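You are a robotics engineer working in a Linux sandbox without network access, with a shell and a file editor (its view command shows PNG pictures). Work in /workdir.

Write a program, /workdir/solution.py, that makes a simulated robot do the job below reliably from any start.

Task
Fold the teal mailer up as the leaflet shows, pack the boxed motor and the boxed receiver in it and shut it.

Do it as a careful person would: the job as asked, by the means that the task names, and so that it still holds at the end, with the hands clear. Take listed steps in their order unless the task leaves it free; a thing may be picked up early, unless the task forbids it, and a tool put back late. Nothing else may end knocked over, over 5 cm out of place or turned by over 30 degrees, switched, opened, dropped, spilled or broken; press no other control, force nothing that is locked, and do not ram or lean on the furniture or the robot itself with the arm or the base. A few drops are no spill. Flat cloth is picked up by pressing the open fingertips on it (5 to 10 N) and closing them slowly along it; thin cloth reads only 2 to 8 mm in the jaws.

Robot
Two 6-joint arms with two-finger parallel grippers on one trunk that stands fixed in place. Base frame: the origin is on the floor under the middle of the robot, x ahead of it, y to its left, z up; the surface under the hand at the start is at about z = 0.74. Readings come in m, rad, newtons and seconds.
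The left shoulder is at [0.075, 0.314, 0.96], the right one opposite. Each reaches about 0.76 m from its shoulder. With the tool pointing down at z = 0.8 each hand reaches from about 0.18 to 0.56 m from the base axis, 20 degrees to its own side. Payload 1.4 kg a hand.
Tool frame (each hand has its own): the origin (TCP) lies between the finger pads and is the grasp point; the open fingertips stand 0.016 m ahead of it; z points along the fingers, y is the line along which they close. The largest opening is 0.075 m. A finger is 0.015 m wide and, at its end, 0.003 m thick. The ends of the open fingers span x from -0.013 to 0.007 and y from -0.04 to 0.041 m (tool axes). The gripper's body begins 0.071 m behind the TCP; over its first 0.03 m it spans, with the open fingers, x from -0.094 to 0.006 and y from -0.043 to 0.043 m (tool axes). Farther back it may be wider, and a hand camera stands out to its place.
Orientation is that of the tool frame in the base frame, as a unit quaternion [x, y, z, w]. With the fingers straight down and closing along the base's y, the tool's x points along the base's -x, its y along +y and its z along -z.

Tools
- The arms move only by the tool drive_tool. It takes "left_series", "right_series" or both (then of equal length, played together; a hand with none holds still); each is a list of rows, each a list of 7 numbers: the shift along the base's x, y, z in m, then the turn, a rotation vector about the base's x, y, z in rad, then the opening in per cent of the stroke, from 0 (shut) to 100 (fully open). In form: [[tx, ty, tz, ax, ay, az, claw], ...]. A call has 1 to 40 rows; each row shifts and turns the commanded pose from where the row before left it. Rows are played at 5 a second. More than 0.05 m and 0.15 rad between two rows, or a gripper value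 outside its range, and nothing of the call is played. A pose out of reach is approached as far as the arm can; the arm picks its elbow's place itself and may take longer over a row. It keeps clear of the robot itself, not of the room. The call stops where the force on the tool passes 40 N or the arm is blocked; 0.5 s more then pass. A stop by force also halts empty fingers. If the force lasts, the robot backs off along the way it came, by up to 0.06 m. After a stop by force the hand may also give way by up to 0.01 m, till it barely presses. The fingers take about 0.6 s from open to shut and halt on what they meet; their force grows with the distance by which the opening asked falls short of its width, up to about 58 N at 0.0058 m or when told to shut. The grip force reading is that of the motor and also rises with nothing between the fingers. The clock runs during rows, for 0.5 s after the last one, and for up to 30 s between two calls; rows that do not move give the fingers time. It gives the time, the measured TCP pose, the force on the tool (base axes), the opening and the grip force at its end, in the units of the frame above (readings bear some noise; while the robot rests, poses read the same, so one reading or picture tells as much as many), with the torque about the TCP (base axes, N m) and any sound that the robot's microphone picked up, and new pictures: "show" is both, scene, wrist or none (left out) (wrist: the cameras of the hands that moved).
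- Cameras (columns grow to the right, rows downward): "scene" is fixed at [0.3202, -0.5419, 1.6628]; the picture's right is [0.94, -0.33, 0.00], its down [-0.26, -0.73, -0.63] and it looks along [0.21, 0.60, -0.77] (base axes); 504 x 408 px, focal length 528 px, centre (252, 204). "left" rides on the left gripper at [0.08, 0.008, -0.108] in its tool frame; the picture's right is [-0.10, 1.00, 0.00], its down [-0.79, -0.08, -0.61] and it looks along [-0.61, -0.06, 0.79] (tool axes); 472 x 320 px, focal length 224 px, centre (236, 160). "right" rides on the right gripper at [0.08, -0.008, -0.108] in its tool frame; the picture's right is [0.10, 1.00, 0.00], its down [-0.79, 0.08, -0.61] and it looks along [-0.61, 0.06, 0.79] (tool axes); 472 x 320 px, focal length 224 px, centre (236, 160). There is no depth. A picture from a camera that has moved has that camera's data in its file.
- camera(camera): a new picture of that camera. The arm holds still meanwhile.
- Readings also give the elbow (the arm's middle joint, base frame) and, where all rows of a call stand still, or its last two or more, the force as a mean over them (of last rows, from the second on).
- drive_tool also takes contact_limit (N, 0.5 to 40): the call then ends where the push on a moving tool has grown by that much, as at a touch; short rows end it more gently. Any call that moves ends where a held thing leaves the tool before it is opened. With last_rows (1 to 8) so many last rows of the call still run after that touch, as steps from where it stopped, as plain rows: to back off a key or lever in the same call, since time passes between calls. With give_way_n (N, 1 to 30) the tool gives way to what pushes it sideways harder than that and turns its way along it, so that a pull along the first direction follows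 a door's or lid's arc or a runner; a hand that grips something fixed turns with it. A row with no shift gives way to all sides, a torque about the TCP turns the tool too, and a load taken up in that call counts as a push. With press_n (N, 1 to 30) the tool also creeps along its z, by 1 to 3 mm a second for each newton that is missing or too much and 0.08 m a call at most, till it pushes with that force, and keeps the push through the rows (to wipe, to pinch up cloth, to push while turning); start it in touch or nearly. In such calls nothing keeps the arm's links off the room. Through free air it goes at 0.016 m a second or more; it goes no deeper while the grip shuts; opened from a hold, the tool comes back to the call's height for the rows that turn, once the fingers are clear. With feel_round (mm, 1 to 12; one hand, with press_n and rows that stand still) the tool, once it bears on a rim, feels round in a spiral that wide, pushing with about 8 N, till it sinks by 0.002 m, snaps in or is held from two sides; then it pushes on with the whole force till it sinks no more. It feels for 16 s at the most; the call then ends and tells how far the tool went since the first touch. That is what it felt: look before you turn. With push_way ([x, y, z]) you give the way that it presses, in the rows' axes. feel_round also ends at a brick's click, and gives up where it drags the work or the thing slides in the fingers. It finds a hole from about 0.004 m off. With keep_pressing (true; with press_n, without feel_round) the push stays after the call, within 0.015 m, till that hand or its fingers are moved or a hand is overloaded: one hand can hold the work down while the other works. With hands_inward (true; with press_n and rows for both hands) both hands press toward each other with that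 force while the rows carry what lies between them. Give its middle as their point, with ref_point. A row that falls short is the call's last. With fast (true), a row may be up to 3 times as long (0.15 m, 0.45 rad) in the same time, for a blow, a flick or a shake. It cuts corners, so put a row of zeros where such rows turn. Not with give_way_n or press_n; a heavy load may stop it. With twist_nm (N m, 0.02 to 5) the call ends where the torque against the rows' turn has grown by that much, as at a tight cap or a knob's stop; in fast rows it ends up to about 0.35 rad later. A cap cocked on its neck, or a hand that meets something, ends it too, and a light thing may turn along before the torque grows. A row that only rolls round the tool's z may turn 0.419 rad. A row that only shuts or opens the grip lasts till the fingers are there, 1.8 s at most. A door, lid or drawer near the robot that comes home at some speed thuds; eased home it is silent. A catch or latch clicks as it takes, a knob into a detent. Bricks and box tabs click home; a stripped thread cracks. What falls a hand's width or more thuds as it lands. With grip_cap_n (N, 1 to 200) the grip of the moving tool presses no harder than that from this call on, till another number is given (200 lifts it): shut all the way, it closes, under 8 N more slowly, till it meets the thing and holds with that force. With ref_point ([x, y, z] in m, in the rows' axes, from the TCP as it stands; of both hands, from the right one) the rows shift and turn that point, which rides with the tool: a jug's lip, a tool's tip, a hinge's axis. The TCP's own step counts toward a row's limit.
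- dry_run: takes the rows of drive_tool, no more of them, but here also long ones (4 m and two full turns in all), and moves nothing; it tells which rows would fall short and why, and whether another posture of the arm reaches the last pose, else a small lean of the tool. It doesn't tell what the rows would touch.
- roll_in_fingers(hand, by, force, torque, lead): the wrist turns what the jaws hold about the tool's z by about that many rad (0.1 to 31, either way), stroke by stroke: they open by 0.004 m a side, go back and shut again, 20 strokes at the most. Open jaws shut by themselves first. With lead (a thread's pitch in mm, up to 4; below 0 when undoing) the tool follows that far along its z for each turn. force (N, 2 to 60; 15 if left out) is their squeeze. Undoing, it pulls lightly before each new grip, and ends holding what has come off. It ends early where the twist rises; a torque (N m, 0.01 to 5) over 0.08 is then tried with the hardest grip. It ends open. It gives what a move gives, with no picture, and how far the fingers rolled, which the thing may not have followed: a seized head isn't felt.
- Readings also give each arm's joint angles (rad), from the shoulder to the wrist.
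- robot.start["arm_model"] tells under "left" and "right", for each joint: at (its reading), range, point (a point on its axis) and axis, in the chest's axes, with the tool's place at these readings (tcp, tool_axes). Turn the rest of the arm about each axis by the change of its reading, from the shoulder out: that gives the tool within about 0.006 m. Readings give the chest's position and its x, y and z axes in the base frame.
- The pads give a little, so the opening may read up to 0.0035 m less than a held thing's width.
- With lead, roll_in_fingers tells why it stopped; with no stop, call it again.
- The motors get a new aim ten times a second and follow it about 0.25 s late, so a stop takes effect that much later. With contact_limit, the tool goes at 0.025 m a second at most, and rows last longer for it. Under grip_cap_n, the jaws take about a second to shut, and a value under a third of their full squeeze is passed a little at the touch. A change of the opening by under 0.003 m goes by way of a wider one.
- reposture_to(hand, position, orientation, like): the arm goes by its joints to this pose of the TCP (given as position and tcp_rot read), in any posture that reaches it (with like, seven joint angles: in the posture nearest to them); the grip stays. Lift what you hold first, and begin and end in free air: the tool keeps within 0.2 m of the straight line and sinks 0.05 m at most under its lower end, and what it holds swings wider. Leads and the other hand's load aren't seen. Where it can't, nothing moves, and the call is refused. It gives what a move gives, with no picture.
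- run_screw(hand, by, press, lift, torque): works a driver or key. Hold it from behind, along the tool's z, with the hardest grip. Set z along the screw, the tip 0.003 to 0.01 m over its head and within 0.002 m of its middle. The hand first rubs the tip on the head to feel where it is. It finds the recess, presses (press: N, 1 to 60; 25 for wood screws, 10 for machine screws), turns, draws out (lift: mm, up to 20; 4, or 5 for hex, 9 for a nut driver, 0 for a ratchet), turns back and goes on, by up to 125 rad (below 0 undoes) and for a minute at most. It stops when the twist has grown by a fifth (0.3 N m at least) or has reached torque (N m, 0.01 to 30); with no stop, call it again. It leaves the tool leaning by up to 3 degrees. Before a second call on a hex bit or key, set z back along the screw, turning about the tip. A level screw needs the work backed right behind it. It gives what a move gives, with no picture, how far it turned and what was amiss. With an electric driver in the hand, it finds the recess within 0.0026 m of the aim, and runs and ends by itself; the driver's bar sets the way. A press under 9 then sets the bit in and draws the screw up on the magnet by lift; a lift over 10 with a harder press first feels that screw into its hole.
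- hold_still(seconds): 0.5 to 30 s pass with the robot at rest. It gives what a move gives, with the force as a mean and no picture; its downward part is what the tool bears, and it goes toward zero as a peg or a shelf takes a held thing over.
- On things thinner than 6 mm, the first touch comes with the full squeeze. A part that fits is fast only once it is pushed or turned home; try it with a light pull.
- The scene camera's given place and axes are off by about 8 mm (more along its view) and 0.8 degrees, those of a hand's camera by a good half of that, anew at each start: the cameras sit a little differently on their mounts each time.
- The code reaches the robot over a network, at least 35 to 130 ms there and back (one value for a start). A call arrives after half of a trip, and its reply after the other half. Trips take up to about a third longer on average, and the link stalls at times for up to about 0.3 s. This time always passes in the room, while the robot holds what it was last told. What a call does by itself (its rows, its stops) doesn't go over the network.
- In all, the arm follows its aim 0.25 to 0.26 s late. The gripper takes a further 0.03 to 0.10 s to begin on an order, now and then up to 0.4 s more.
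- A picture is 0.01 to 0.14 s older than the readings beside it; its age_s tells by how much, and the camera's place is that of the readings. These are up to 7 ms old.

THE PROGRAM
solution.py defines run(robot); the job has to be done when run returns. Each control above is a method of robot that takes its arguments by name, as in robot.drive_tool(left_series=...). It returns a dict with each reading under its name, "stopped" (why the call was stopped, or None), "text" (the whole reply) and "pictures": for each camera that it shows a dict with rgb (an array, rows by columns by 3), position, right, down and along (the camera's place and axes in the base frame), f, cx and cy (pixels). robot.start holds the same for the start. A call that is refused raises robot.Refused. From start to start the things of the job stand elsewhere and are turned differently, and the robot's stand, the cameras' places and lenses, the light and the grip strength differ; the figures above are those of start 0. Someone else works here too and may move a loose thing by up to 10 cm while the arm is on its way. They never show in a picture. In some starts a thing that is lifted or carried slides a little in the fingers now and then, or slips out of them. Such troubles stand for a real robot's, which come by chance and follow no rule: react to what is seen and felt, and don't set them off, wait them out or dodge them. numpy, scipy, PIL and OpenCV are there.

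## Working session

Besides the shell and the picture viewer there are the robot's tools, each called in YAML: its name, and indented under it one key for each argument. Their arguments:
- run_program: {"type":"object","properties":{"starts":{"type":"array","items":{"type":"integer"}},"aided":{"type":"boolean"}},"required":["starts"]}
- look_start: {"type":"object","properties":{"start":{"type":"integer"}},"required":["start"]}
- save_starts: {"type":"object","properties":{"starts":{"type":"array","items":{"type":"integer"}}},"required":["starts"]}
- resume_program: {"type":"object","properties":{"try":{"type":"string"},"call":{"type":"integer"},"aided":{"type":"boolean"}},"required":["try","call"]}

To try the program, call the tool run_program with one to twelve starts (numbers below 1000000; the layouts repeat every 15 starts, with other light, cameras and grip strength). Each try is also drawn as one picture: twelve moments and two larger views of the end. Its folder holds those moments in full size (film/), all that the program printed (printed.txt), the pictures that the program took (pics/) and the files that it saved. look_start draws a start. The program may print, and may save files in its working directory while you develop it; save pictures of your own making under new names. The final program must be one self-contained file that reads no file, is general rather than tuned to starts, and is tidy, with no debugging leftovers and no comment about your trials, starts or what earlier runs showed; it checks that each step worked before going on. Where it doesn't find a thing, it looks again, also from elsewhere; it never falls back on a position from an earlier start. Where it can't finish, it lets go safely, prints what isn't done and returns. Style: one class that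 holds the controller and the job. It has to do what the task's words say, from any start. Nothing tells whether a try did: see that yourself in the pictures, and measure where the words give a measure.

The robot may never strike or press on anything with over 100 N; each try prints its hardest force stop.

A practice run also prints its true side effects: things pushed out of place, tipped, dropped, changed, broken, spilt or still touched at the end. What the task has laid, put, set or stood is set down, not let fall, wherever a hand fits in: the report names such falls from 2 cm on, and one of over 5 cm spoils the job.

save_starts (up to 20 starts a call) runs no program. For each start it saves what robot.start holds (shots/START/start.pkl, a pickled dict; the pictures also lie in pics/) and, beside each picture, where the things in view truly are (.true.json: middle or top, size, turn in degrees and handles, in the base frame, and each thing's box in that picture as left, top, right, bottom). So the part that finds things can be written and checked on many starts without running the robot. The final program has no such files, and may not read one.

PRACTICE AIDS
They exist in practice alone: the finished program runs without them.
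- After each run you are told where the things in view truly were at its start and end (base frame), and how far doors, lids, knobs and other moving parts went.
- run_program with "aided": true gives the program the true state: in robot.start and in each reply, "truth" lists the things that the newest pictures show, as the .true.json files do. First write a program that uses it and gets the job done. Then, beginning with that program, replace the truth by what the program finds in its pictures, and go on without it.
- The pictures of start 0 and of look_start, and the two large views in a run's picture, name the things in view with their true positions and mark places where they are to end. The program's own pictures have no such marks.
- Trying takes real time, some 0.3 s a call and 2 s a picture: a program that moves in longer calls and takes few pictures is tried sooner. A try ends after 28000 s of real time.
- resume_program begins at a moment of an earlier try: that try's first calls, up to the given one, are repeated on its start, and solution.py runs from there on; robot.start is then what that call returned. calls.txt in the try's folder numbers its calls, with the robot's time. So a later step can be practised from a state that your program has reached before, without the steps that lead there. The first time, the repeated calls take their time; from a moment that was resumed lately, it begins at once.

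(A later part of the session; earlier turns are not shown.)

```bash
cd /workdir; ls; ls src src/x dev; wc -l src/*.py
```

```text
dev
pics
runs
shots
solution.py
src
start0
dev:
a1.py
a2.py
a3.py
a4.py
a5.py
a6.py
a7.py
a8.py
arm.py
d1.py
des.py
e1.py
e2.py
e3.py
e4.py
e5.py
e6.py
e7.py
ed.py
fits.pkl
kin.py
l.sh
lib0.py
lib1.py
mk.sh
mont.py
o1.py
opt.py
poses.pkl
t1.py
util.py
v.py

src:
0_head.py
1_arm.py
2_see.py
3_cal.py
4_lay.py
5_tools.py
9_tail.py
dev.py
ed.py
mk.py
x

src/x:
a.py
  145 src/0_head.py
  167 src/1_arm.py
  297 src/2_see.py
  114 src/3_cal.py
   42 src/4_lay.py
   67 src/5_tools.py
    3 src/9_tail.py
   95 src/dev.py
   10 src/ed.py
   24 src/mk.py
  964 total
```

```bash
cd /workdir/src; cat 0_head.py 1_arm.py
```

```text
"""Fold a roll-end mailer, pack two boxed parts in it and shut it.

Lengths are in mm and forces in N. The mailer's frame has its origin under the middle of its
floor, x to the right-hand wall, y to the lid and z up. Moves are written for the right hand
(side +1) and mirrored for the left one (side -1). A tool pose is that of the fingertips.
"""
from functools import partial
from types import SimpleNamespace

import cv2
import numpy as np
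from scipy.ndimage import map_coordinates
from scipy.spatial.transform import Rotation

RIGHT, LEFT = 1, -1
HANDS = {RIGHT: 'right', LEFT: 'left'}
TABLE = 740.0
CARD = 3.0
TIP_AHEAD = 16.0
STROKE = 75.0
X, Y, Z = np.eye(3)

JOINTS = [0, 1, 3, 4, 5, 6]
STIFFNESS = np.array([80, 80, 80, 10, 10, 10]) * 1e3
FRICTION = np.array([4.5, 12, 9.5, 8, 7.5, 7]) * 1e-3
# Spread of the arm's errors: joint zeros, joint gains, sag, place of the base, camera mount.
ERROR_SPREAD = np.r_[[.05] * 6, [.015] * 6, .003, .003, .015, .015, [4] * 3, [.005] * 3,
                     [5] * 3, [.01] * 3]
LINK_WEIGHTS = np.triu(np.tile([1.5, 1, .5, 1.2], (4, 1))) * 9.81e-3
USUAL_POSTURE = np.array([.4, .8, 1.3, .8, 1.57, 0])
# One finger's cross-sections: distance behind the tip, least x, thickness.
FINGER = np.array([(0, -7, 2.5), (21, -26, 8), (33, -40, 13), (45, -60, 22), (54, -82, 28),
                   (63, -100, 28), (72, -100, 28)])
TIP_CORNER = np.array([5.5, 1.3, 0])

# The flat blank. Each panel: parent, direction away from its crease, place of the crease, outline.
BLANK = {
    'floor': (None, None, 0, [(-83.2, -44.5), (83.2, -44.5), (83.2, 44.5), (-83.2, 44.5)]),
    'front': ('floor', -Y, 44.5, [(80, -44.5), (-80, -44.5), (-80, -100.1), (-10.7, -100.1),
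                                  (-7.6, -92.4), (0, -89.3), (7.6, -92.4), (10.7, -100.1),
                                  (80, -100.1)]),
    'back': ('floor', Y, 44.5, [(-80, 44.5), (80, 44.5), (80, 101.3), (-80, 101.3)]),
    'lid': ('back', Y, 101.3, [(-72, 101.3), (72, 101.3), (72, 187.1), (-72, 187.1)]),
    'tuck': ('lid', Y, 187.1, [(-66.4, 187.1), (66.4, 187.1), (66.4, 220), (61.8, 229.2),
                               (52, 237.5), (-52, 237.5), (-61.8, 229.2), (-66.4, 220)]),
}
for _s in HANDS:
    for _name, _parent, _crease, _outline in [
        ('front ear', 'front', 80, [(80, -98.3), (95, -97.1), (119, -82.6), (119, -52),
                                    (115, -47.5), (80, -47.5)]),
        ('back ear', 'back', 80, [(80, 47.5), (115, 47.5), (119, 52), (119, 82.6), (95, 97.1),
                                  (80, 98.3)]),
        ('wing', 'lid', 72, [(72, 105), (78, 105.5), (88, 109.2), (98, 115.2), (109.2, 127),
                             (118.8, 141), (118.8, 164), (72, 179.3)]),
        ('outer', 'floor', 83.2, [(83.2, -45.6), (140.2, -45.6), (140.2, 45.6), (83.2, 45.6)]),
        ('top', ('outer', _s), 140.2, [(140.2, -41.6), (147.1, -41.3), (147.1, 41.3),
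                                       (140.2, 41.6)]),
        ('inner', ('top', _s), 147.1, [(147.1, -41.3), (200, -38.7), (200, 38.7), (147.1, 41.3)]),
    ]:
        BLANK[_name, _s] = (_parent, _s * X, _crease, [(_s * x, y) for x, y in _outline[::_s]])
PANELS = list(BLANK)
CREASE_MOMENT = 1.4  # N mm for each mm of a crease, once it yields
BLANK_MIDDLE = np.array([0, 45., 0])

# Places over the blank's middle, and attitudes, from which the hand cameras are calibrated.
FIRST_VIEWS = [((120, -90, 130), (20, 40, 25)), ((110, -60, 80), (15, 50, 0)), ((150, -50, 70), (45, 80, 5)),
               ((120, -120, 80), (35, 15, 55)), ((130, -40, 60), (25, 45, 30))]
CLOSE_VIEWS = [((100, -90, 90), (10, 40, 20)), ((170, -50, 45), (45, 90, 0)), ((120, -130, 50), (40, 5, 75)),
               ((90, 0, 60), (55, 85, 5)), ((90, -70, 45), (25, 20, -20)), ((110, -30, 130), (35, 50, 30)),
               ((200, -60, 60), (15, 60, 10))]


class Failed(Exception):
    """A step did not work."""


def frame(rotation=np.eye(3), place=(0, 0, 0)):
    result = np.eye(4)
    result[:3, :3], result[:3, 3] = rotation, place
    return result


def spin(vector):
    """Rotation matrix of a rotation vector."""
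    return cv2.Rodrigues(np.asarray(vector, float))[0]


def turn(axis, degrees):
    return spin(np.asarray(axis) * np.radians(degrees))


def turn_between(start, end):
    """Rotation vector that takes one frame's axes to another's."""
    r = end[:3, :3] @ start[:3, :3].T
    half = np.array([r[2, 1] - r[1, 2], r[0, 2] - r[2, 0], r[1, 0] - r[0, 1]]) / 2
    sine = np.sqrt(half @ half) + 1e-12
    return half * np.arctan2(sine, (r.trace() - 1) / 2) / sine


def cross(a, b):
    return a[..., [1, 2, 0]] * b[..., [2, 0, 1]] - a[..., [2, 0, 1]] * b[..., [1, 2, 0]]


def hinge(axis, point, radians):
    rotation = spin(axis * radians)
    return frame(rotation, point - rotation @ point)


def carry(pose, points):
    return np.asarray(points, float) @ pose[:3, :3].T + pose[:3, 3]


def nudge(pose, twist):
    """A pose shifted by twist[:3] and turned about its own origin by twist[3:]."""
    return frame(spin(twist[3:]) @ pose[:3, :3], pose[:3, 3] + twist[:3])


def twist_between(start, end):
    return np.concatenate([end[:3, 3] - start[:3, 3], turn_between(start, end)])


def attitude(tilt, heading, yaw, skew=0):
    """Axes of the right tool: its camera yawed from the front to the right, its tip tilted
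    towards a heading (0 to the lid, 90 to the left), and a last turn about the closing line."""
    return (turn(turn(Z, heading) @ X, tilt) @ turn(Z, yaw + 90) @ np.diag([-1., 1, -1])
            @ turn(Y, skew))


def wrap(degrees, period=360):
    return (degrees + period / 2) % period - period / 2


class MailerJob:
    """The controller of both arms, the cameras' model of the mailer, and the job's steps."""

    def __init__(self, robot):
        self.robot = robot
        self.reading = robot.start
        self.arms = {side: self.new_arm(side) for side in HANDS}
        self.scene_error = np.zeros(6)
        self.state = np.zeros(2 + len(PANELS))
        self.spread = np.diag(np.r_[400, 400, .01, [1e-6] * (len(PANELS) - 1)])
        self.sightings, self.blank_places, self.fingertips = [], [], {}
        self.build_blank()

    # ---- The arms' geometry ----

    def new_arm(self, side):
        model = self.reading['arm_model'][HANDS[side]]
        chest = np.array(self.reading['chest position']) * 1e3
        axes = np.array(model['axis'])[JOINTS]
        tool = frame(Rotation.from_matrix(np.array(model['tool_axes']).T).as_matrix(),
                     np.array(model['tcp']) * 1e3 + chest) @ frame(place=TIP_AHEAD * Z)
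        arm = SimpleNamespace(
            side=side, name=HANDS[side], zero=np.array(model['at'])[JOINTS], tool=tool,
            limits=np.array(model['range'])[JOINTS], axes=axes / np.linalg.norm(axes, axis=1)[:, None],
            points=np.array(model['point'])[JOINTS] * 1e3 + chest, errors=np.zeros(len(ERROR_SPREAD)),
            local=np.zeros(6), way=np.zeros(6), force=np.zeros(3))
        arm.screws = np.array([(hinge(axis, point, np.pi / 2) - hinge(axis, point, -np.pi / 2)) / 2
                               for axis, point in zip(arm.axes, arm.points)])
        arm.opening = min(STROKE, self.reading[arm.name + '_gripper_width'] * 1e3)
        self.read_arm(arm)
        arm.aim, arm.wanted = arm.read, arm.joints
        arm.goal = self.true_pose(arm, arm.joints)
        arm.mount = np.linalg.inv(arm.read) @ self.given_camera(self.reading['pictures'][arm.name])
        return arm

    def read_arm(self, arm):
        reading = self.reading
        arm.read = frame(Rotation.from_quat(reading[arm.name + '_tcp_rot']).as_matrix(),
                         np.array(reading[arm.name + '_position']) * 1e3) @ frame(place=TIP_AHEAD * Z)
        arm.joints = self.solve(arm, arm.read, np.array(reading[arm.name + '_joint angles'])[JOINTS])[0]
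        arm.width = reading[arm.name + '_gripper_width'] * 1e3

    @staticmethod
    def chain(arm, joints):
        """The ideal arm's tip pose, with a point on each joint's axis and those axes."""
        angles = (joints - arm.zero)[:, None, None]
        links = np.eye(4) + np.sin(angles) * arm.screws + (1 - np.cos(angles)) * (arm.screws @ arm.screws)
        for index in range(1, 6):
            links[index] = links[index - 1] @ links[index]
        points = (links[:, :3, :3] @ arm.points[..., None])[..., 0] + links[:, :3, 3]
        return links[5] @ arm.tool, points, (links[:, :3, :3] @ arm.axes[..., None])[..., 0]

    def levers(self, arm, joints):
        """How the tip moves with each joint."""
        pose, points, axes = self.chain(arm, joints)
        return cross(axes, pose[:3, 3] - points)

    def solve(self, arm, target, joints):
        """The ideal arm's joint angles for a tip pose, and how far they fall short of it."""
        scale = np.r_[1, 1, 1, 200, 200, 200]
        for _ in range(50):
            pose, points, axes = self.chain(arm, joints)
            miss = twist_between(pose, target) * scale
            if np.linalg.norm(miss) < .01:
                break
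            slope = np.hstack([cross(axes, pose[:3, 3] - points), 200 * axes]).T
            step = np.linalg.solve(slope.T @ slope + 10 * np.eye(6), slope.T @ miss)
            joints = joints + step * min(1, .4 / np.abs(step).max())
        return joints, np.linalg.norm(miss)

    def joint_errors(self, arm, joints, errors):
        """By how much the joints truly stand off their readings."""
        pose, points, axes = self.chain(arm, joints)
        middles = np.vstack([(points[1:4] + points[2:5]) / 2, carry(pose, (-35, 0, -130))])
        levers = np.einsum('jk,jki->ji', LINK_WEIGHTS, middles - points[1:5, None])
        result = errors[:6] + errors[6:12] * (joints - USUAL_POSTURE)
        result[1:5] += errors[12:16] * cross(levers, axes[1:5])[:, 2]
        return result

    @staticmethod
    def base_error(errors):
        middle = frame(place=(400, 0, TABLE))
        return nudge(middle, errors[16:22]) @ np.linalg.inv(middle)

    def true_pose(self, arm, joints, errors=None):
        errors = arm.errors if errors is None else errors
        pose = self.chain(arm, joints + self.joint_errors(arm, joints, errors))[0]
        return nudge(self.base_error(errors) @ pose, arm.local)

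    def joints_for(self, arm, pose, near):
        """The readings at which the tip truly has this pose."""
        ideal = np.linalg.inv(self.base_error(arm.errors)) @ nudge(pose, -arm.local)
        true, miss = self.solve(arm, ideal, near)
        joints = true - self.joint_errors(arm, true, arm.errors)
        joints = true - self.joint_errors(arm, joints, arm.errors)
        if miss > .5 or (joints < arm.limits[:, 0] + .03).any() or (joints > arm.limits[:, 1] - .03).any():
            self.log('UNREACH', arm.name, carry(np.linalg.inv(self.mailer()), pose[:3, 3]), joints, miss)  #D
            raise Failed(f'the {arm.name} hand cannot reach its place')
        return joints

    def tip(self, side):
        """Where the fingertips are, in the mailer's frame as the right hand would have it."""
        arm = self.arms[side]
        place = self.true_pose(arm, arm.joints)[:3, 3]
        return carry(np.linalg.inv(self.mailer()), place) * (side, 1, 1)

    # ---- Motion ----

    def at(self, side, place, axes, opening=0, push=(0, 0, 0), origin=None):
        """A waypoint from its right-handed description in the mailer's (or another) frame."""
        origin = self.mailer() if origin is None else origin
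        mirror = np.diag([side, 1., 1])
        pose = origin @ frame(mirror @ axes @ np.diag([1., side, 1]), mirror @ place)
        return SimpleNamespace(pose=pose, opening=opening, push=origin[:3, :3] @ mirror @ push)

    def plan(self, arm, waypoints, pace):
        """Rows through the waypoints that allow for the joints' friction and for the push."""
        steps, last = [], SimpleNamespace(pose=arm.goal, opening=arm.opening, push=arm.force)
        for point in waypoints:
            twist = twist_between(last.pose, point.pose)
            length = max(np.linalg.norm(twist[:3]) / pace, np.linalg.norm(twist[3:]) / min(.12, pace / 150),
                         np.linalg.norm(point.push - last.push) / 3, 1)
            shares = np.linspace(0, 1, int(np.ceil(length - .01)) + 1)[1:]
            if point is waypoints[-1] and np.linalg.norm(twist[:3]) / len(shares) > 8:
                shares = np.r_[shares[:-1], 1 - np.array([.4, .12, 0]) / len(shares)]
            steps += [(nudge(last.pose, twist * share), point.opening,
                       last.push + (point.push - last.push) * share) for share in shares]
            last = point
        after = SimpleNamespace(**vars(arm))
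        rows = []
        for pose, opening, push in steps:
            joints = self.joints_for(arm, pose, after.wanted)
            after.way = np.clip(after.way + (joints - after.wanted) / .002, -1, 1)
            lead = FRICTION * after.way + self.levers(arm, joints) @ push / STIFFNESS
            aim = self.chain(arm, joints + lead)[0]
            twist = twist_between(*(pose @ frame(place=-TIP_AHEAD * Z) for pose in (after.aim, aim)))
            parts = int(max(np.linalg.norm(twist[:3]) / 49, np.linalg.norm(twist[3:]) / .148)) + 1
            rows += [[*(twist[:3] / 1e3 / parts), *(twist[3:] / parts), opening / STROKE * 100]] * parts
            after.aim, after.wanted, after.goal, after.opening, after.force = aim, joints, pose, opening, push
        return rows, after

    def move(self, paths, pace=35, **options):
        """Take one or both hands through waypoints at `pace` mm a row."""
        plans = {side: self.plan(self.arms[side], path, pace) for side, path in paths.items()}
        count = max(len(rows) for rows, _ in plans.values())
        series = {}
        for side, (rows, after) in plans.items():
            rows += [[0] * 6 + rows[-1][6:]] * (count - len(rows))
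            series[after.name + '_series'] = np.array(rows, float).tolist()
            vars(self.arms[side]).update(vars(after))
        for first in range(0, count, 40):
            self.reading = self.robot.drive_tool(
                **{name: rows[first:first + 40] for name, rows in series.items()}, **options)
            self.calls += 1  #D
            for arm in self.arms.values():
                self.read_arm(arm)
            self.trace(paths)  #D
            if self.reading['stopped'] or 'approached as far' in self.reading['text']:
                for side in paths:
                    self.start_afresh(self.arms[side])
                raise Failed('an arm was stopped on its way')

    def start_afresh(self, arm):
        """After a stop the robot aims at where the hand is."""
        arm.aim, arm.wanted, arm.goal = arm.read, arm.joints, self.true_pose(arm, arm.joints)
        arm.way, arm.force = np.zeros(6), np.zeros(3)

    def felt(self, side):
        """The force that the tip exerts, from how far the joints trail their aims (base axes)."""
        arm = self.arms[side]
        trail = self.solve(arm, arm.aim, arm.joints)[0] - arm.joints - FRICTION * arm.way
        return np.linalg.lstsq(self.levers(arm, arm.joints) / (STIFFNESS * FRICTION)[:, None],
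                               trail / FRICTION, rcond=None)[0]

    def here(self, side, shift=(0, 0, 0), opening=None):
        """The hand's present goal as a waypoint, shifted along the base's axes."""
        arm = self.arms[side]
        return SimpleNamespace(pose=frame(place=shift) @ arm.goal, push=np.zeros(3),
                               opening=arm.opening if opening is None else opening)
```

```bash
cd /workdir/src; cat 2_see.py 3_cal.py
```

```text
    # ---- The mailer's model ----

    def build_blank(self):
        """A map of the flat blank's panels, and points along their edges."""
        self.panel_map = np.zeros((720, 840), np.uint8)
        points, normals, owners = [], [], []
        for index, (_, _, _, outline) in enumerate(BLANK.values()):
            outline = np.array(outline, float)
            cv2.fillPoly(self.panel_map, [np.int32(((outline + (210, 110)) * 2 - .5) * 8)], index + 1, shift=3)
            for start, end in zip(outline, np.roll(outline, -1, 0)):
                length = np.linalg.norm(end - start)
                count = int(length / 4)
                points += [start + (end - start) * (k + .5) / count for k in range(count)]
                normals += [np.array([end[1] - start[1], start[0] - end[0], 0]) / length] * count
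                owners += [index] * count
        self.edge_points, self.edge_normals, self.edge_owners = map(np.array, (points, normals, owners))
        self.edge_is_cut = self.panel_at(self.edge_points + self.edge_normals[:, :2]) == 0
        self.rides_on = np.eye(len(PANELS), dtype=bool)
        for index, (parent, *_) in enumerate(BLANK.values()):
            if parent:
                self.rides_on[index] |= self.rides_on[PANELS.index(parent)]

    def panel_at(self, points):
        cells = np.clip((points + (210, 110)) * 2, 0, (839, 719)).astype(int)
        return self.panel_map[cells[..., 1], cells[..., 0]]

    def mailer(self, state=None):
        """The state holds the mailer's x, y and yaw, then the angle of each crease."""
        x, y, yaw = (self.state if state is None else state)[:3]
        return frame(spin(Z * yaw), (x, y, TABLE))

    def angle(self, panel):
        return np.degrees(self.state[2 + PANELS.index(panel)])

    def expect(self, panel, degrees, doubt):
        """Note where a crease should now stand, give or take `doubt` degrees."""
        index = 2 + PANELS.index(panel)
        self.state[index] = np.radians(degrees)
        self.spread[index], self.spread[:, index] = 0, 0
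        self.spread[index, index] = np.radians(doubt) ** 2

    def panel_frames(self, state):
        """For each panel: where its flat coordinates lie, its crease's axis and a point on that."""
        frames, axes, pivots = [self.mailer(state)], [Z], [self.mailer(state)[:3, 3]]
        for (parent, away, crease, _), angle in zip(list(BLANK.values())[1:], state[3:]):
            held_by, axis, pivot = frames[PANELS.index(parent)], cross(away, Z), away * crease + Z * CARD / 2
            frames.append(held_by @ hinge(axis, pivot, angle))
            axes.append(held_by[:3, :3] @ axis)
            pivots.append(carry(held_by, pivot))
        return np.array(frames), np.array(axes), np.array(pivots)

    def depths(self, frames, eye, targets):
        """Where the rays from the eye meet each panel, as a share of the way to their targets."""
        result = np.full((len(frames), len(targets)), np.inf)
        for index, pose in enumerate(frames):
            start, rays = (eye - pose[:3, 3]) @ pose[:3, :3], (targets - eye) @ pose[:3, :3]
            for face in (0, CARD):
                share = (face - start[2]) / np.where(np.abs(rays[:, 2]) < 1e-6, 1e-6, rays[:, 2])
                hit = (share > 0) & (self.panel_at(start[:2] + rays[:, :2] * share[:, None]) == index + 1)
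                result[index, hit] = np.minimum(result[index, hit], share[hit])
        return result

    # ---- Pictures ----

    @staticmethod
    def given_camera(picture):
        axes = np.array([picture[key] for key in ('right', 'down', 'along')]).T
        return frame(Rotation.from_matrix(axes).as_matrix(), np.array(picture['position']) * 1e3)

    def wrist_camera(self, arm, tip, errors):
        return tip @ nudge(arm.mount, errors[22:])

    def take(self, side):
        """A view from a hand's camera, or with side 0 from the scene camera."""
        name = HANDS.get(side, 'scene')
        reply = self.robot.camera(camera=name)
        picture = reply['pictures'][name]
        self.calls += 1  #D
        self.keep_truth(reply)  #D
        rgb = picture['rgb'].astype(np.float32)
        red, green, blue = np.moveaxis(rgb, 2, 0)
        teal = (np.clip(((green - red) / (green + red + 10) - .06) / .14, 0, 1)
                * np.clip((.14 - np.abs((blue - green) / (blue + green + 10) + .01)) / .04, 0, 1))
        view = SimpleNamespace(side=side, rgb=rgb, teal=teal, tint=green - red, focal=picture['f'],
                               centre=np.array([picture['cx'], picture['cy']]) - .5)
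        if side:
            arm = self.arms[side]
            arm.local = np.zeros(6)
            tip = self.true_pose(arm, arm.joints)
            view.joints, view.pivot = arm.joints, tip[:3, 3]
            view.camera, view.doubt = self.wrist_camera(arm, tip, arm.errors), np.r_[[1.2] * 3, [.004] * 3]
        else:
            given = self.given_camera(picture)
            view.pivot = given[:3, 3]
            view.camera, view.doubt = nudge(given, self.scene_error), np.r_[[1] * 3, [.001] * 3]
        view.twist = np.zeros(6)
        view.hidden = self.robot_mask(view)
        return view

    @staticmethod
    def camera_of(view):
        pivot = frame(place=view.pivot)
        return nudge(pivot, view.twist) @ np.linalg.inv(pivot) @ view.camera

    def project(self, view, points):
        local = carry(np.linalg.inv(self.camera_of(view)), points)
        return view.centre + view.focal * local[..., :2] / np.maximum(local[..., 2:], 5)

    def on_level(self, view, pixels, height):
        """The points at a height over the table that these pixels show."""
        camera = self.camera_of(view)
        rays = np.c_[(pixels - view.centre) / view.focal, np.ones(len(pixels))] @ camera[:3, :3].T
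        return camera[:3, 3] + rays * ((TABLE + height - camera[2, 3]) / np.minimum(rays[:, 2], -1e-3))[:, None]

    @staticmethod
    def hand_shape(width):
        """Convex pieces of a hand, by their corners in the tip's frame."""
        def block(*spans):
            return np.stack(np.meshgrid(*spans), -1).reshape(-1, 3)
        pieces = [block((-102, 7), (-47, 47), (-102, -76)), block((-74, -14), (-30, 30), (-215, -100)),
                  block((-100, 7), (-28 - width / 2, 28 + width / 2), (-80, -72))]
        for sign in (1, -1):
            cuts = [block((least, 6), sign * (width / 2 + np.array([0, thick])), [-behind])
                    for behind, least, thick in FINGER]
            pieces += [np.vstack(pair) for pair in zip(cuts, cuts[1:])]
        return pieces + [block((-15, 75), (-13, 13), (-144, -134)), block((72, 106), (-20, 20), (-152, -120))]

    def robot_mask(self, view):
        """The part of a picture that the robot may cover."""
        mask = np.zeros(view.teal.shape, np.uint8)
        cube = np.stack(np.meshgrid(*[(-1, 1)] * 3), -1).reshape(-1, 3)
        to_camera = np.linalg.inv(view.camera)
        for side, arm in self.arms.items():
            tip = self.true_pose(arm, arm.joints)
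            pieces = [carry(tip, piece) for piece in self.hand_shape(arm.width)]
            if side == view.side:
                pieces = pieces[:-2]
            else:
                points = self.chain(arm, arm.joints)[1]
                pieces += [np.vstack([a + 36 * cube, b + 36 * cube]) for a, b in zip(points, points[1:])]
            for piece in pieces:
                piece = piece[carry(to_camera, piece)[:, 2] > 10]
                if len(piece) > 2:
                    pixels = np.clip(self.project(view, piece), -3000, 3000).astype(np.int32)
                    cv2.fillConvexPoly(mask, cv2.convexHull(pixels), 1)
        return cv2.dilate(mask, np.ones((7, 7), np.uint8))

    @staticmethod
    def sample(image, pixels, outside=0):
        return map_coordinates(image, [pixels[..., 1], pixels[..., 0]], order=1, cval=outside)

    def visible_edges(self, view, state):
        """The edge points that should show in a view as a step from teal to another colour."""
        frames, axes, pivots = self.panel_frames(state)
        eye = self.camera_of(view)[:3, 3]
        poses = frames[self.edge_owners]
        upper = np.einsum('ni,ni->n', eye - poses[:, :3, 3], poses[:, :3, 2]) > CARD / 2
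        points = np.einsum('nij,nj->ni', poses[:, :3, :3], np.c_[self.edge_points, CARD * upper]) + poses[:, :3, 3]
        normals = np.einsum('nij,nj->ni', poses[:, :3, :3], self.edge_normals)
        pixels = self.project(view, points)
        keep = np.flatnonzero(self.sample(view.hidden, pixels, 1) == 0)
        points, normals, pixels, faces = points[keep], normals[keep], pixels[keep], poses[keep, :3, 2]
        along = self.project(view, points + cross(faces, normals)) - pixels
        across = along[:, ::-1] * (1, -1) / np.maximum(np.linalg.norm(along, axis=1), 1e-6)[:, None]
        zoom = np.einsum('ni,ni->n', self.project(view, points + normals) - pixels, across)
        across *= np.sign(zoom)[:, None]
        back = points + faces * np.where(upper[keep], -CARD, CARD)[:, None]
        rim = np.einsum('ni,ni->n', self.project(view, back) - pixels, across)
        distance = np.linalg.norm(points - eye, axis=1)
        camera = self.camera_of(view)
        outward = across @ camera[:3, :2].T * (distance / view.focal)[:, None]
        inside, outside = np.split(self.depths(frames, eye, np.vstack(
            [points - 1.5 * outward, points + (2 + np.maximum(rim, 0))[:, None] * outward])), 2, axis=1)
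        owners = self.edge_owners[keep]
        own = inside[owners, np.arange(len(keep))]
        cut = self.edge_is_cut[keep]
        usable = (np.isfinite(own) & (inside.min(0) > own - 1 / distance) & (np.abs(zoom) > .1)
                  & np.where(cut, (rim > 1.2) & (outside.min(0) > 1) | np.isinf(outside.min(0)),
                             (rim < 0) & np.isinf(outside.min(0))))
        return SimpleNamespace(points=points[usable], pixels=pixels[usable], across=across[usable],
                               owners=owners[usable], axes=axes, pivots=pivots)

    def find_steps(self, view, edges, reach):
        """For each edge point, how far off the nearest clear step lies and how clear it is."""
        span = int(min(30, 2.5 * reach.max() + 2))
        offsets = np.arange(-span - 2, span + 2.1, .5)
        line = edges.pixels[:, None] + edges.across[:, None] * offsets[:, None]
        teal, tint = self.sample(view.teal, line, np.nan), self.sample(view.tint, line)
        teal[self.sample(view.hidden, line) > 0] = np.nan
        step = np.nan_to_num(np.minimum(teal[:, :-8], teal[:, 1:-7] + .3) - np.minimum(teal[:, 6:-2], teal[:, 8:]))
        step *= np.clip((tint[:, 3:-5] - tint[:, 5:-3]) / (.25 * np.abs(tint[:, :-8]) + 3), 0, 2) / 4 + .5
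        rows = np.arange(len(step))
        best = np.argmax(step * np.exp(-.5 * (offsets[4:-4] / (1.5 * reach[:, None] + 1.5)) ** 2), axis=1)
        window = np.minimum.accumulate(tint[rows[:, None], best[:, None] + np.arange(9)][:, 1:], axis=1)
        share = (window - window[:, -1:]) / (window[:, :1] - window[:, -1:] + 1e-3)
        return offsets[best] + .25 + share.sum(1) / 2, np.clip((step[rows, best] - .2) / .4, 0, 1)

    def edge_slopes(self, view, edges):
        """How each edge point moves across its edge with the state and with the camera."""
        camera = self.camera_of(view)
        local = carry(np.linalg.inv(camera), edges.points)
        pull = np.c_[edges.across, -np.einsum('ni,ni->n', edges.across, local[:, :2]) / local[:, 2]]
        pull = pull * (view.focal / local[:, 2:]) @ camera[:3, :3].T
        swing = cross(edges.axes, edges.points[:, None] - edges.pivots)
        by_state = np.c_[pull[:, :2], np.einsum('nki,ni->nk', swing, pull) * self.rides_on[edges.owners]]
        return by_state, -np.c_[pull, cross(edges.points - view.pivot, pull)]

    def fit(self, views, state, spread, start=None, widths=(12, 8, 5, 3, 2, 1.2, .8, .8)):
        """Fit the model's edges to the views. Gives the state, its spread and the share of edges found."""
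        size = len(state)
        prior = np.diag(np.r_[np.zeros(size), np.concatenate([view.doubt ** 2 for view in views])])
        prior[:size, :size] = spread
        mean = np.r_[state, np.zeros(6 * len(views))]
        guess = np.r_[state if start is None else start, np.concatenate([view.twist for view in views])]
        for width in widths:
            matrix = np.linalg.inv(prior)
            vector = matrix @ (mean - guess)
            found, sought = np.zeros((2, len(PANELS)))
            for number, view in enumerate(views):
                edges = view.edges = self.visible_edges(view, guess[:size])
                if not len(edges.points):
                    continue
                slopes = np.zeros((len(edges.points), len(guess)))
                slopes[:, :size], slopes[:, size + 6 * number:][:, :6] = self.edge_slopes(view, edges)
                reach = np.clip(np.sqrt(np.einsum('ni,ij,nj->n', slopes, prior, slopes)), .8, width)
                misses, clear = self.find_steps(view, edges, reach)
                weights = clear / (1 + (misses / reach) ** 2) ** 2 / (reach + .4) ** 2
                matrix += slopes.T @ (slopes * weights[:, None])
                vector += slopes.T @ (weights * misses)
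                view.hits = (clear > .3) & (np.abs(misses) < 1.5)
                found += np.bincount(edges.owners, view.hits, len(PANELS))
                sought += np.bincount(edges.owners, minlength=len(PANELS))
            guess = guess + np.linalg.solve(matrix, vector)
            for view, twist in zip(views, guess[size:].reshape(-1, 6)):
                view.twist = twist
        return SimpleNamespace(state=guess[:size], spread=np.linalg.inv(matrix)[:size, :size], found=found,
                               sought=sought, share=found.sum() / max(sought.sum(), 30),
                               certainty=matrix[size:, size:])

    def silhouette(self, view, state):
        mask = np.zeros(view.teal.shape, np.uint8)
        to_camera = np.linalg.inv(self.camera_of(view))
        for pose, (*_, outline) in zip(self.panel_frames(state)[0], BLANK.values()):
            points = carry(pose, np.c_[outline, np.full(len(outline), CARD / 2)])
            points = points[carry(to_camera, points)[:, 2] > 10]
            if len(points) > 2:
                cv2.fillPoly(mask, [np.int32(np.clip(self.project(view, points), -3000, 3000) * 8)], 1, shift=3)
        return mask

    def from_above(self, view, image, middle, half, cell):
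        """An image redrawn as a map of the table about `middle`, rows along x and columns along y."""
        ticks = np.arange(-half, half + 1, cell)
        grid = np.stack(np.meshgrid(middle[0] + ticks, middle[1] + ticks, [TABLE + CARD], indexing='ij'), -1)
        pixels = self.project(view, grid[:, :, 0]).astype(np.float32)
        return cv2.remap(image.astype(np.float32), pixels[..., 0], pixels[..., 1], cv2.INTER_LINEAR)

    def search(self, views, state, half, yaws):
        """The state with the place and yaw at which the mailer best covers the teal in the views."""
        cell, size = 4, 252
        maps = [self.from_above(view, (2 * view.teal - 1) * (1 - view.hidden), state, half + size, cell)
                for view in views]
        best = (-np.inf, state)
        for yaw in yaws:
            trial = np.r_[state[:2], state[2] + np.radians(yaw), state[3:]]
            score = 0
            for view, evidence in zip(views, maps):
                if state[3:].any():
                    shape = self.from_above(view, self.silhouette(view, trial), state, size, cell)
                else:
                    ticks = np.arange(-size, size + 1, cell)
                    flat = np.stack(np.meshgrid(ticks, ticks, indexing='ij'), -1) @ spin(Z * trial[2])[:2, :2]
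                    shape = np.float32(self.panel_at(flat) > 0)
                score = score + cv2.matchTemplate(evidence, shape, cv2.TM_CCORR)
            trial[:2] += np.array(np.unravel_index(np.argmax(score), score.shape)) * cell - half
            best = max(best, (score.max(), trial), key=lambda pair: pair[0])
        return best[1]

    def look(self, *sides, shift=4):
        """Update the mailer's model from these cameras; it may have slid by `shift` mm."""
        since = self.calls  #D
        views = [self.take(side) for side in sides]
        spread = self.spread + np.diag(np.r_[shift, shift, shift / 150, [.01] * (len(PANELS) - 1)] ** 2)
        start = self.state.copy()
        true = self.true_angles(since)  #D
        self.save_look(views, spread, true)  #D
        for p, a in true.items(): start[2 + PANELS.index(p)] = np.radians(a)  #D
        self.state = start  #D
        fit = self.fit(views, self.state, spread, start)
        self.report(views, fit, true)  #D
        if fit.share > .6:
            self.state, self.spread = fit.state, fit.spread
            for view in views:
                if view.side:
                    self.arms[view.side].local = view.twist
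        for arm in self.arms.values():
            arm.goal = self.true_pose(arm, arm.wanted)

    # ---- Learning the arms' and cameras' errors from the flat blank ----

    def sight(self, view, rough):
        """Place a hand's camera against the flat blank, for the calibration."""
        view.doubt = np.r_[[15] * 3, [.05] * 3] if rough else np.r_[[5] * 3, [.02] * 3]
        still = np.eye(len(self.state)) * 1e-10
        state = self.search([view], self.state, 60, range(-9, 10, 3)) if rough else self.state
        fit = self.fit([view], state, still, widths=(16, 12, 8, 8, 5, 5, 3, 2, 1.2, .8, .8))
        self.log('sight', view.side, fit.share, fit.sought.sum(), view.twist[:3], view.twist[3:] * 1e3)  #D
        if fit.share > .75 and fit.found.sum() > 70:
            noise = np.linalg.inv(fit.certainty) + np.diag(np.r_[[.7] * 3, [.0025] * 3] ** 2)
            self.sightings[-1].append((view.side, view.joints, np.linalg.cholesky(np.linalg.inv(noise)).T,
                                       np.linalg.inv(self.mailer(state)) @ self.camera_of(view)))

    def tip_corners(self, width):
        return np.array([(TIP_CORNER + Y * width / 2) * (1, sign, 1) for sign in (1, -1)])

    def find_fingertips(self, side, views):
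        """The pixels of both open fingertips, in what the views of a hand have in common."""
        arm, view = self.arms[side], views[0]
        colours = np.array([each.rgb[..., ::2] - each.rgb[..., 1:2] for each in views])
        colourful = np.median(np.linalg.norm(colours, axis=3), axis=0)
        local = carry(np.linalg.inv(arm.mount), self.tip_corners(arm.width))
        found = []
        for guess in view.centre + view.focal * local[:, :2] / local[:, 2:]:
            corner = np.int32(guess) - (30, 30)
            patch = cv2.resize(colourful[corner[1]:, corner[0]:][:70, :60], None, fx=4, fy=4)
            grey = np.uint8(patch < (np.percentile(patch, 3) + np.percentile(patch, 60)) / 2)
            _, labels, stats, _ = cv2.connectedComponentsWithStats(cv2.morphologyEx(grey, cv2.MORPH_OPEN, np.ones((3, 3))))
            if len(stats) < 2:
                return None
            rows, columns = np.nonzero(labels == 1 + np.argmax(stats[1:, cv2.CC_STAT_AREA]))
            found.append(corner + np.array([columns[rows < rows.min() + 8].mean() + .5, rows.min()]) / 4 - .5)
        found = np.array(found)
        self.log('tips', side, found.ravel())  #D
        return (found - view.centre) / view.focal, arm.width

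    def solve_errors(self):
        """The arms' errors, and the blank's places, that explain all sightings best."""
        def sighting(side, joints, weight, camera, values):
            arm, errors = self.arms[side], values[:count]
            seen = self.mailer(values[count:]) @ camera @ np.linalg.inv(self.wrist_camera(arm, np.eye(4), errors))
            return weight @ twist_between(self.true_pose(arm, joints, errors), seen)

        def fingertips(side, rays, width, errors):
            camera = self.wrist_camera(self.arms[side], np.eye(4), errors)
            local = carry(np.linalg.inv(camera), self.tip_corners(width))
            return (local[:, :2] / local[:, 2:] - rays).ravel() / .0015

        count = len(ERROR_SPREAD)
        own = {RIGHT: np.arange(count), LEFT: count + np.arange(count)}
        terms = [(partial(fingertips, side, *seen), own[side]) for side, seen in self.fingertips.items() if seen]
        for place, sightings in enumerate(self.sightings):
            terms += [(partial(sighting, *seen), np.r_[own[seen[0]], 2 * count + 3 * place + np.arange(3)])
                      for seen in sightings]
        values = np.concatenate([self.arms[RIGHT].errors, self.arms[LEFT].errors] + self.blank_places)
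        mean = np.r_[np.zeros(2 * count), values[2 * count:]]
        spread = np.r_[ERROR_SPREAD, ERROR_SPREAD, [30, 30, .1] * len(self.sightings)]
        for tolerance in (1e3, 30, 6, 6):
            matrix, vector = np.eye(len(values)), (mean - values) / spread
            allm = []  #D
            for term, used in terms:
                misfit = term(values[used])
                slopes = np.array([term(values[used] + step) - misfit for step in np.diag(spread[used] * 1e-3)]) * 1e3
                weight = 1 / (1 + misfit @ misfit / tolerance ** 2)
                matrix[np.ix_(used, used)] += weight * slopes @ slopes.T
                vector[used] -= weight * slopes @ misfit
                allm.append(np.linalg.norm(misfit))  #D
            values = values + spread * np.linalg.solve(matrix, vector)
        for side, arm in self.arms.items():
            arm.errors = values[own[side]]
            arm.goal = self.true_pose(arm, arm.wanted)
        self.blank_places = list(values[2 * count:].reshape(-1, 3))
        self.state[:3] = self.blank_places[-1]
        self.log('solved', np.percentile(allm, [50, 90, 100]), np.sqrt(np.mean((values / spread)[:2 * count] ** 2)), self.state[:2], np.degrees(self.state[2]))  #D

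    def square_frame(self, place):
        """A frame on the table that lies as the mailer's does when its lid is farthest from the robot."""
        return self.mailer(np.r_[place[:2], -np.pi / 2])

    def reachable(self, side, point):
        try:
            return self.joints_for(self.arms[side], point.pose, USUAL_POSTURE)[2] < 2.65
        except Failed:
            return False

    def calibrate(self, viewpoints):
        """Look at the flat blank from several places and learn where hands and cameras truly are."""
        origin = self.square_frame(carry(self.mailer(), BLANK_MIDDLE))
        self.sightings.append([])
        self.blank_places.append(self.state[:3].copy())
        views = {side: [] for side in HANDS}
        for number, (place, angles) in enumerate(viewpoints):
            points = {side: self.at(side, place, attitude(*angles), STROKE, origin=origin) for side in HANDS}
            points = {side: [point] for side, point in points.items() if self.reachable(side, point)}
            if points:
                self.move(points)
            for side in points:
                views[side].append(self.take(side))
                self.sight(views[side][-1], rough=len(views[side]) < 3)
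            if number < 2:
                self.solve_errors()
        for side in HANDS:
            if len(views[side]) > 2 and not self.fingertips.get(side):
                self.fingertips[side] = self.find_fingertips(side, views[side])
        self.solve_errors()
        if min(sum(seen[0] == side for seen in self.sightings[-1]) for side in HANDS) < 2:
            raise Failed('the hand cameras did not find the blank')
        view = self.take(0)
        view.doubt = np.r_[[12] * 3, [.015] * 3]
        if self.fit([view], self.state, np.eye(len(self.state)) * 1e-10).share > .6:
            self.scene_error = self.scene_error + view.twist
        self.log('scene', self.scene_error[:3], self.scene_error[3:] * 1e3)  #D
```

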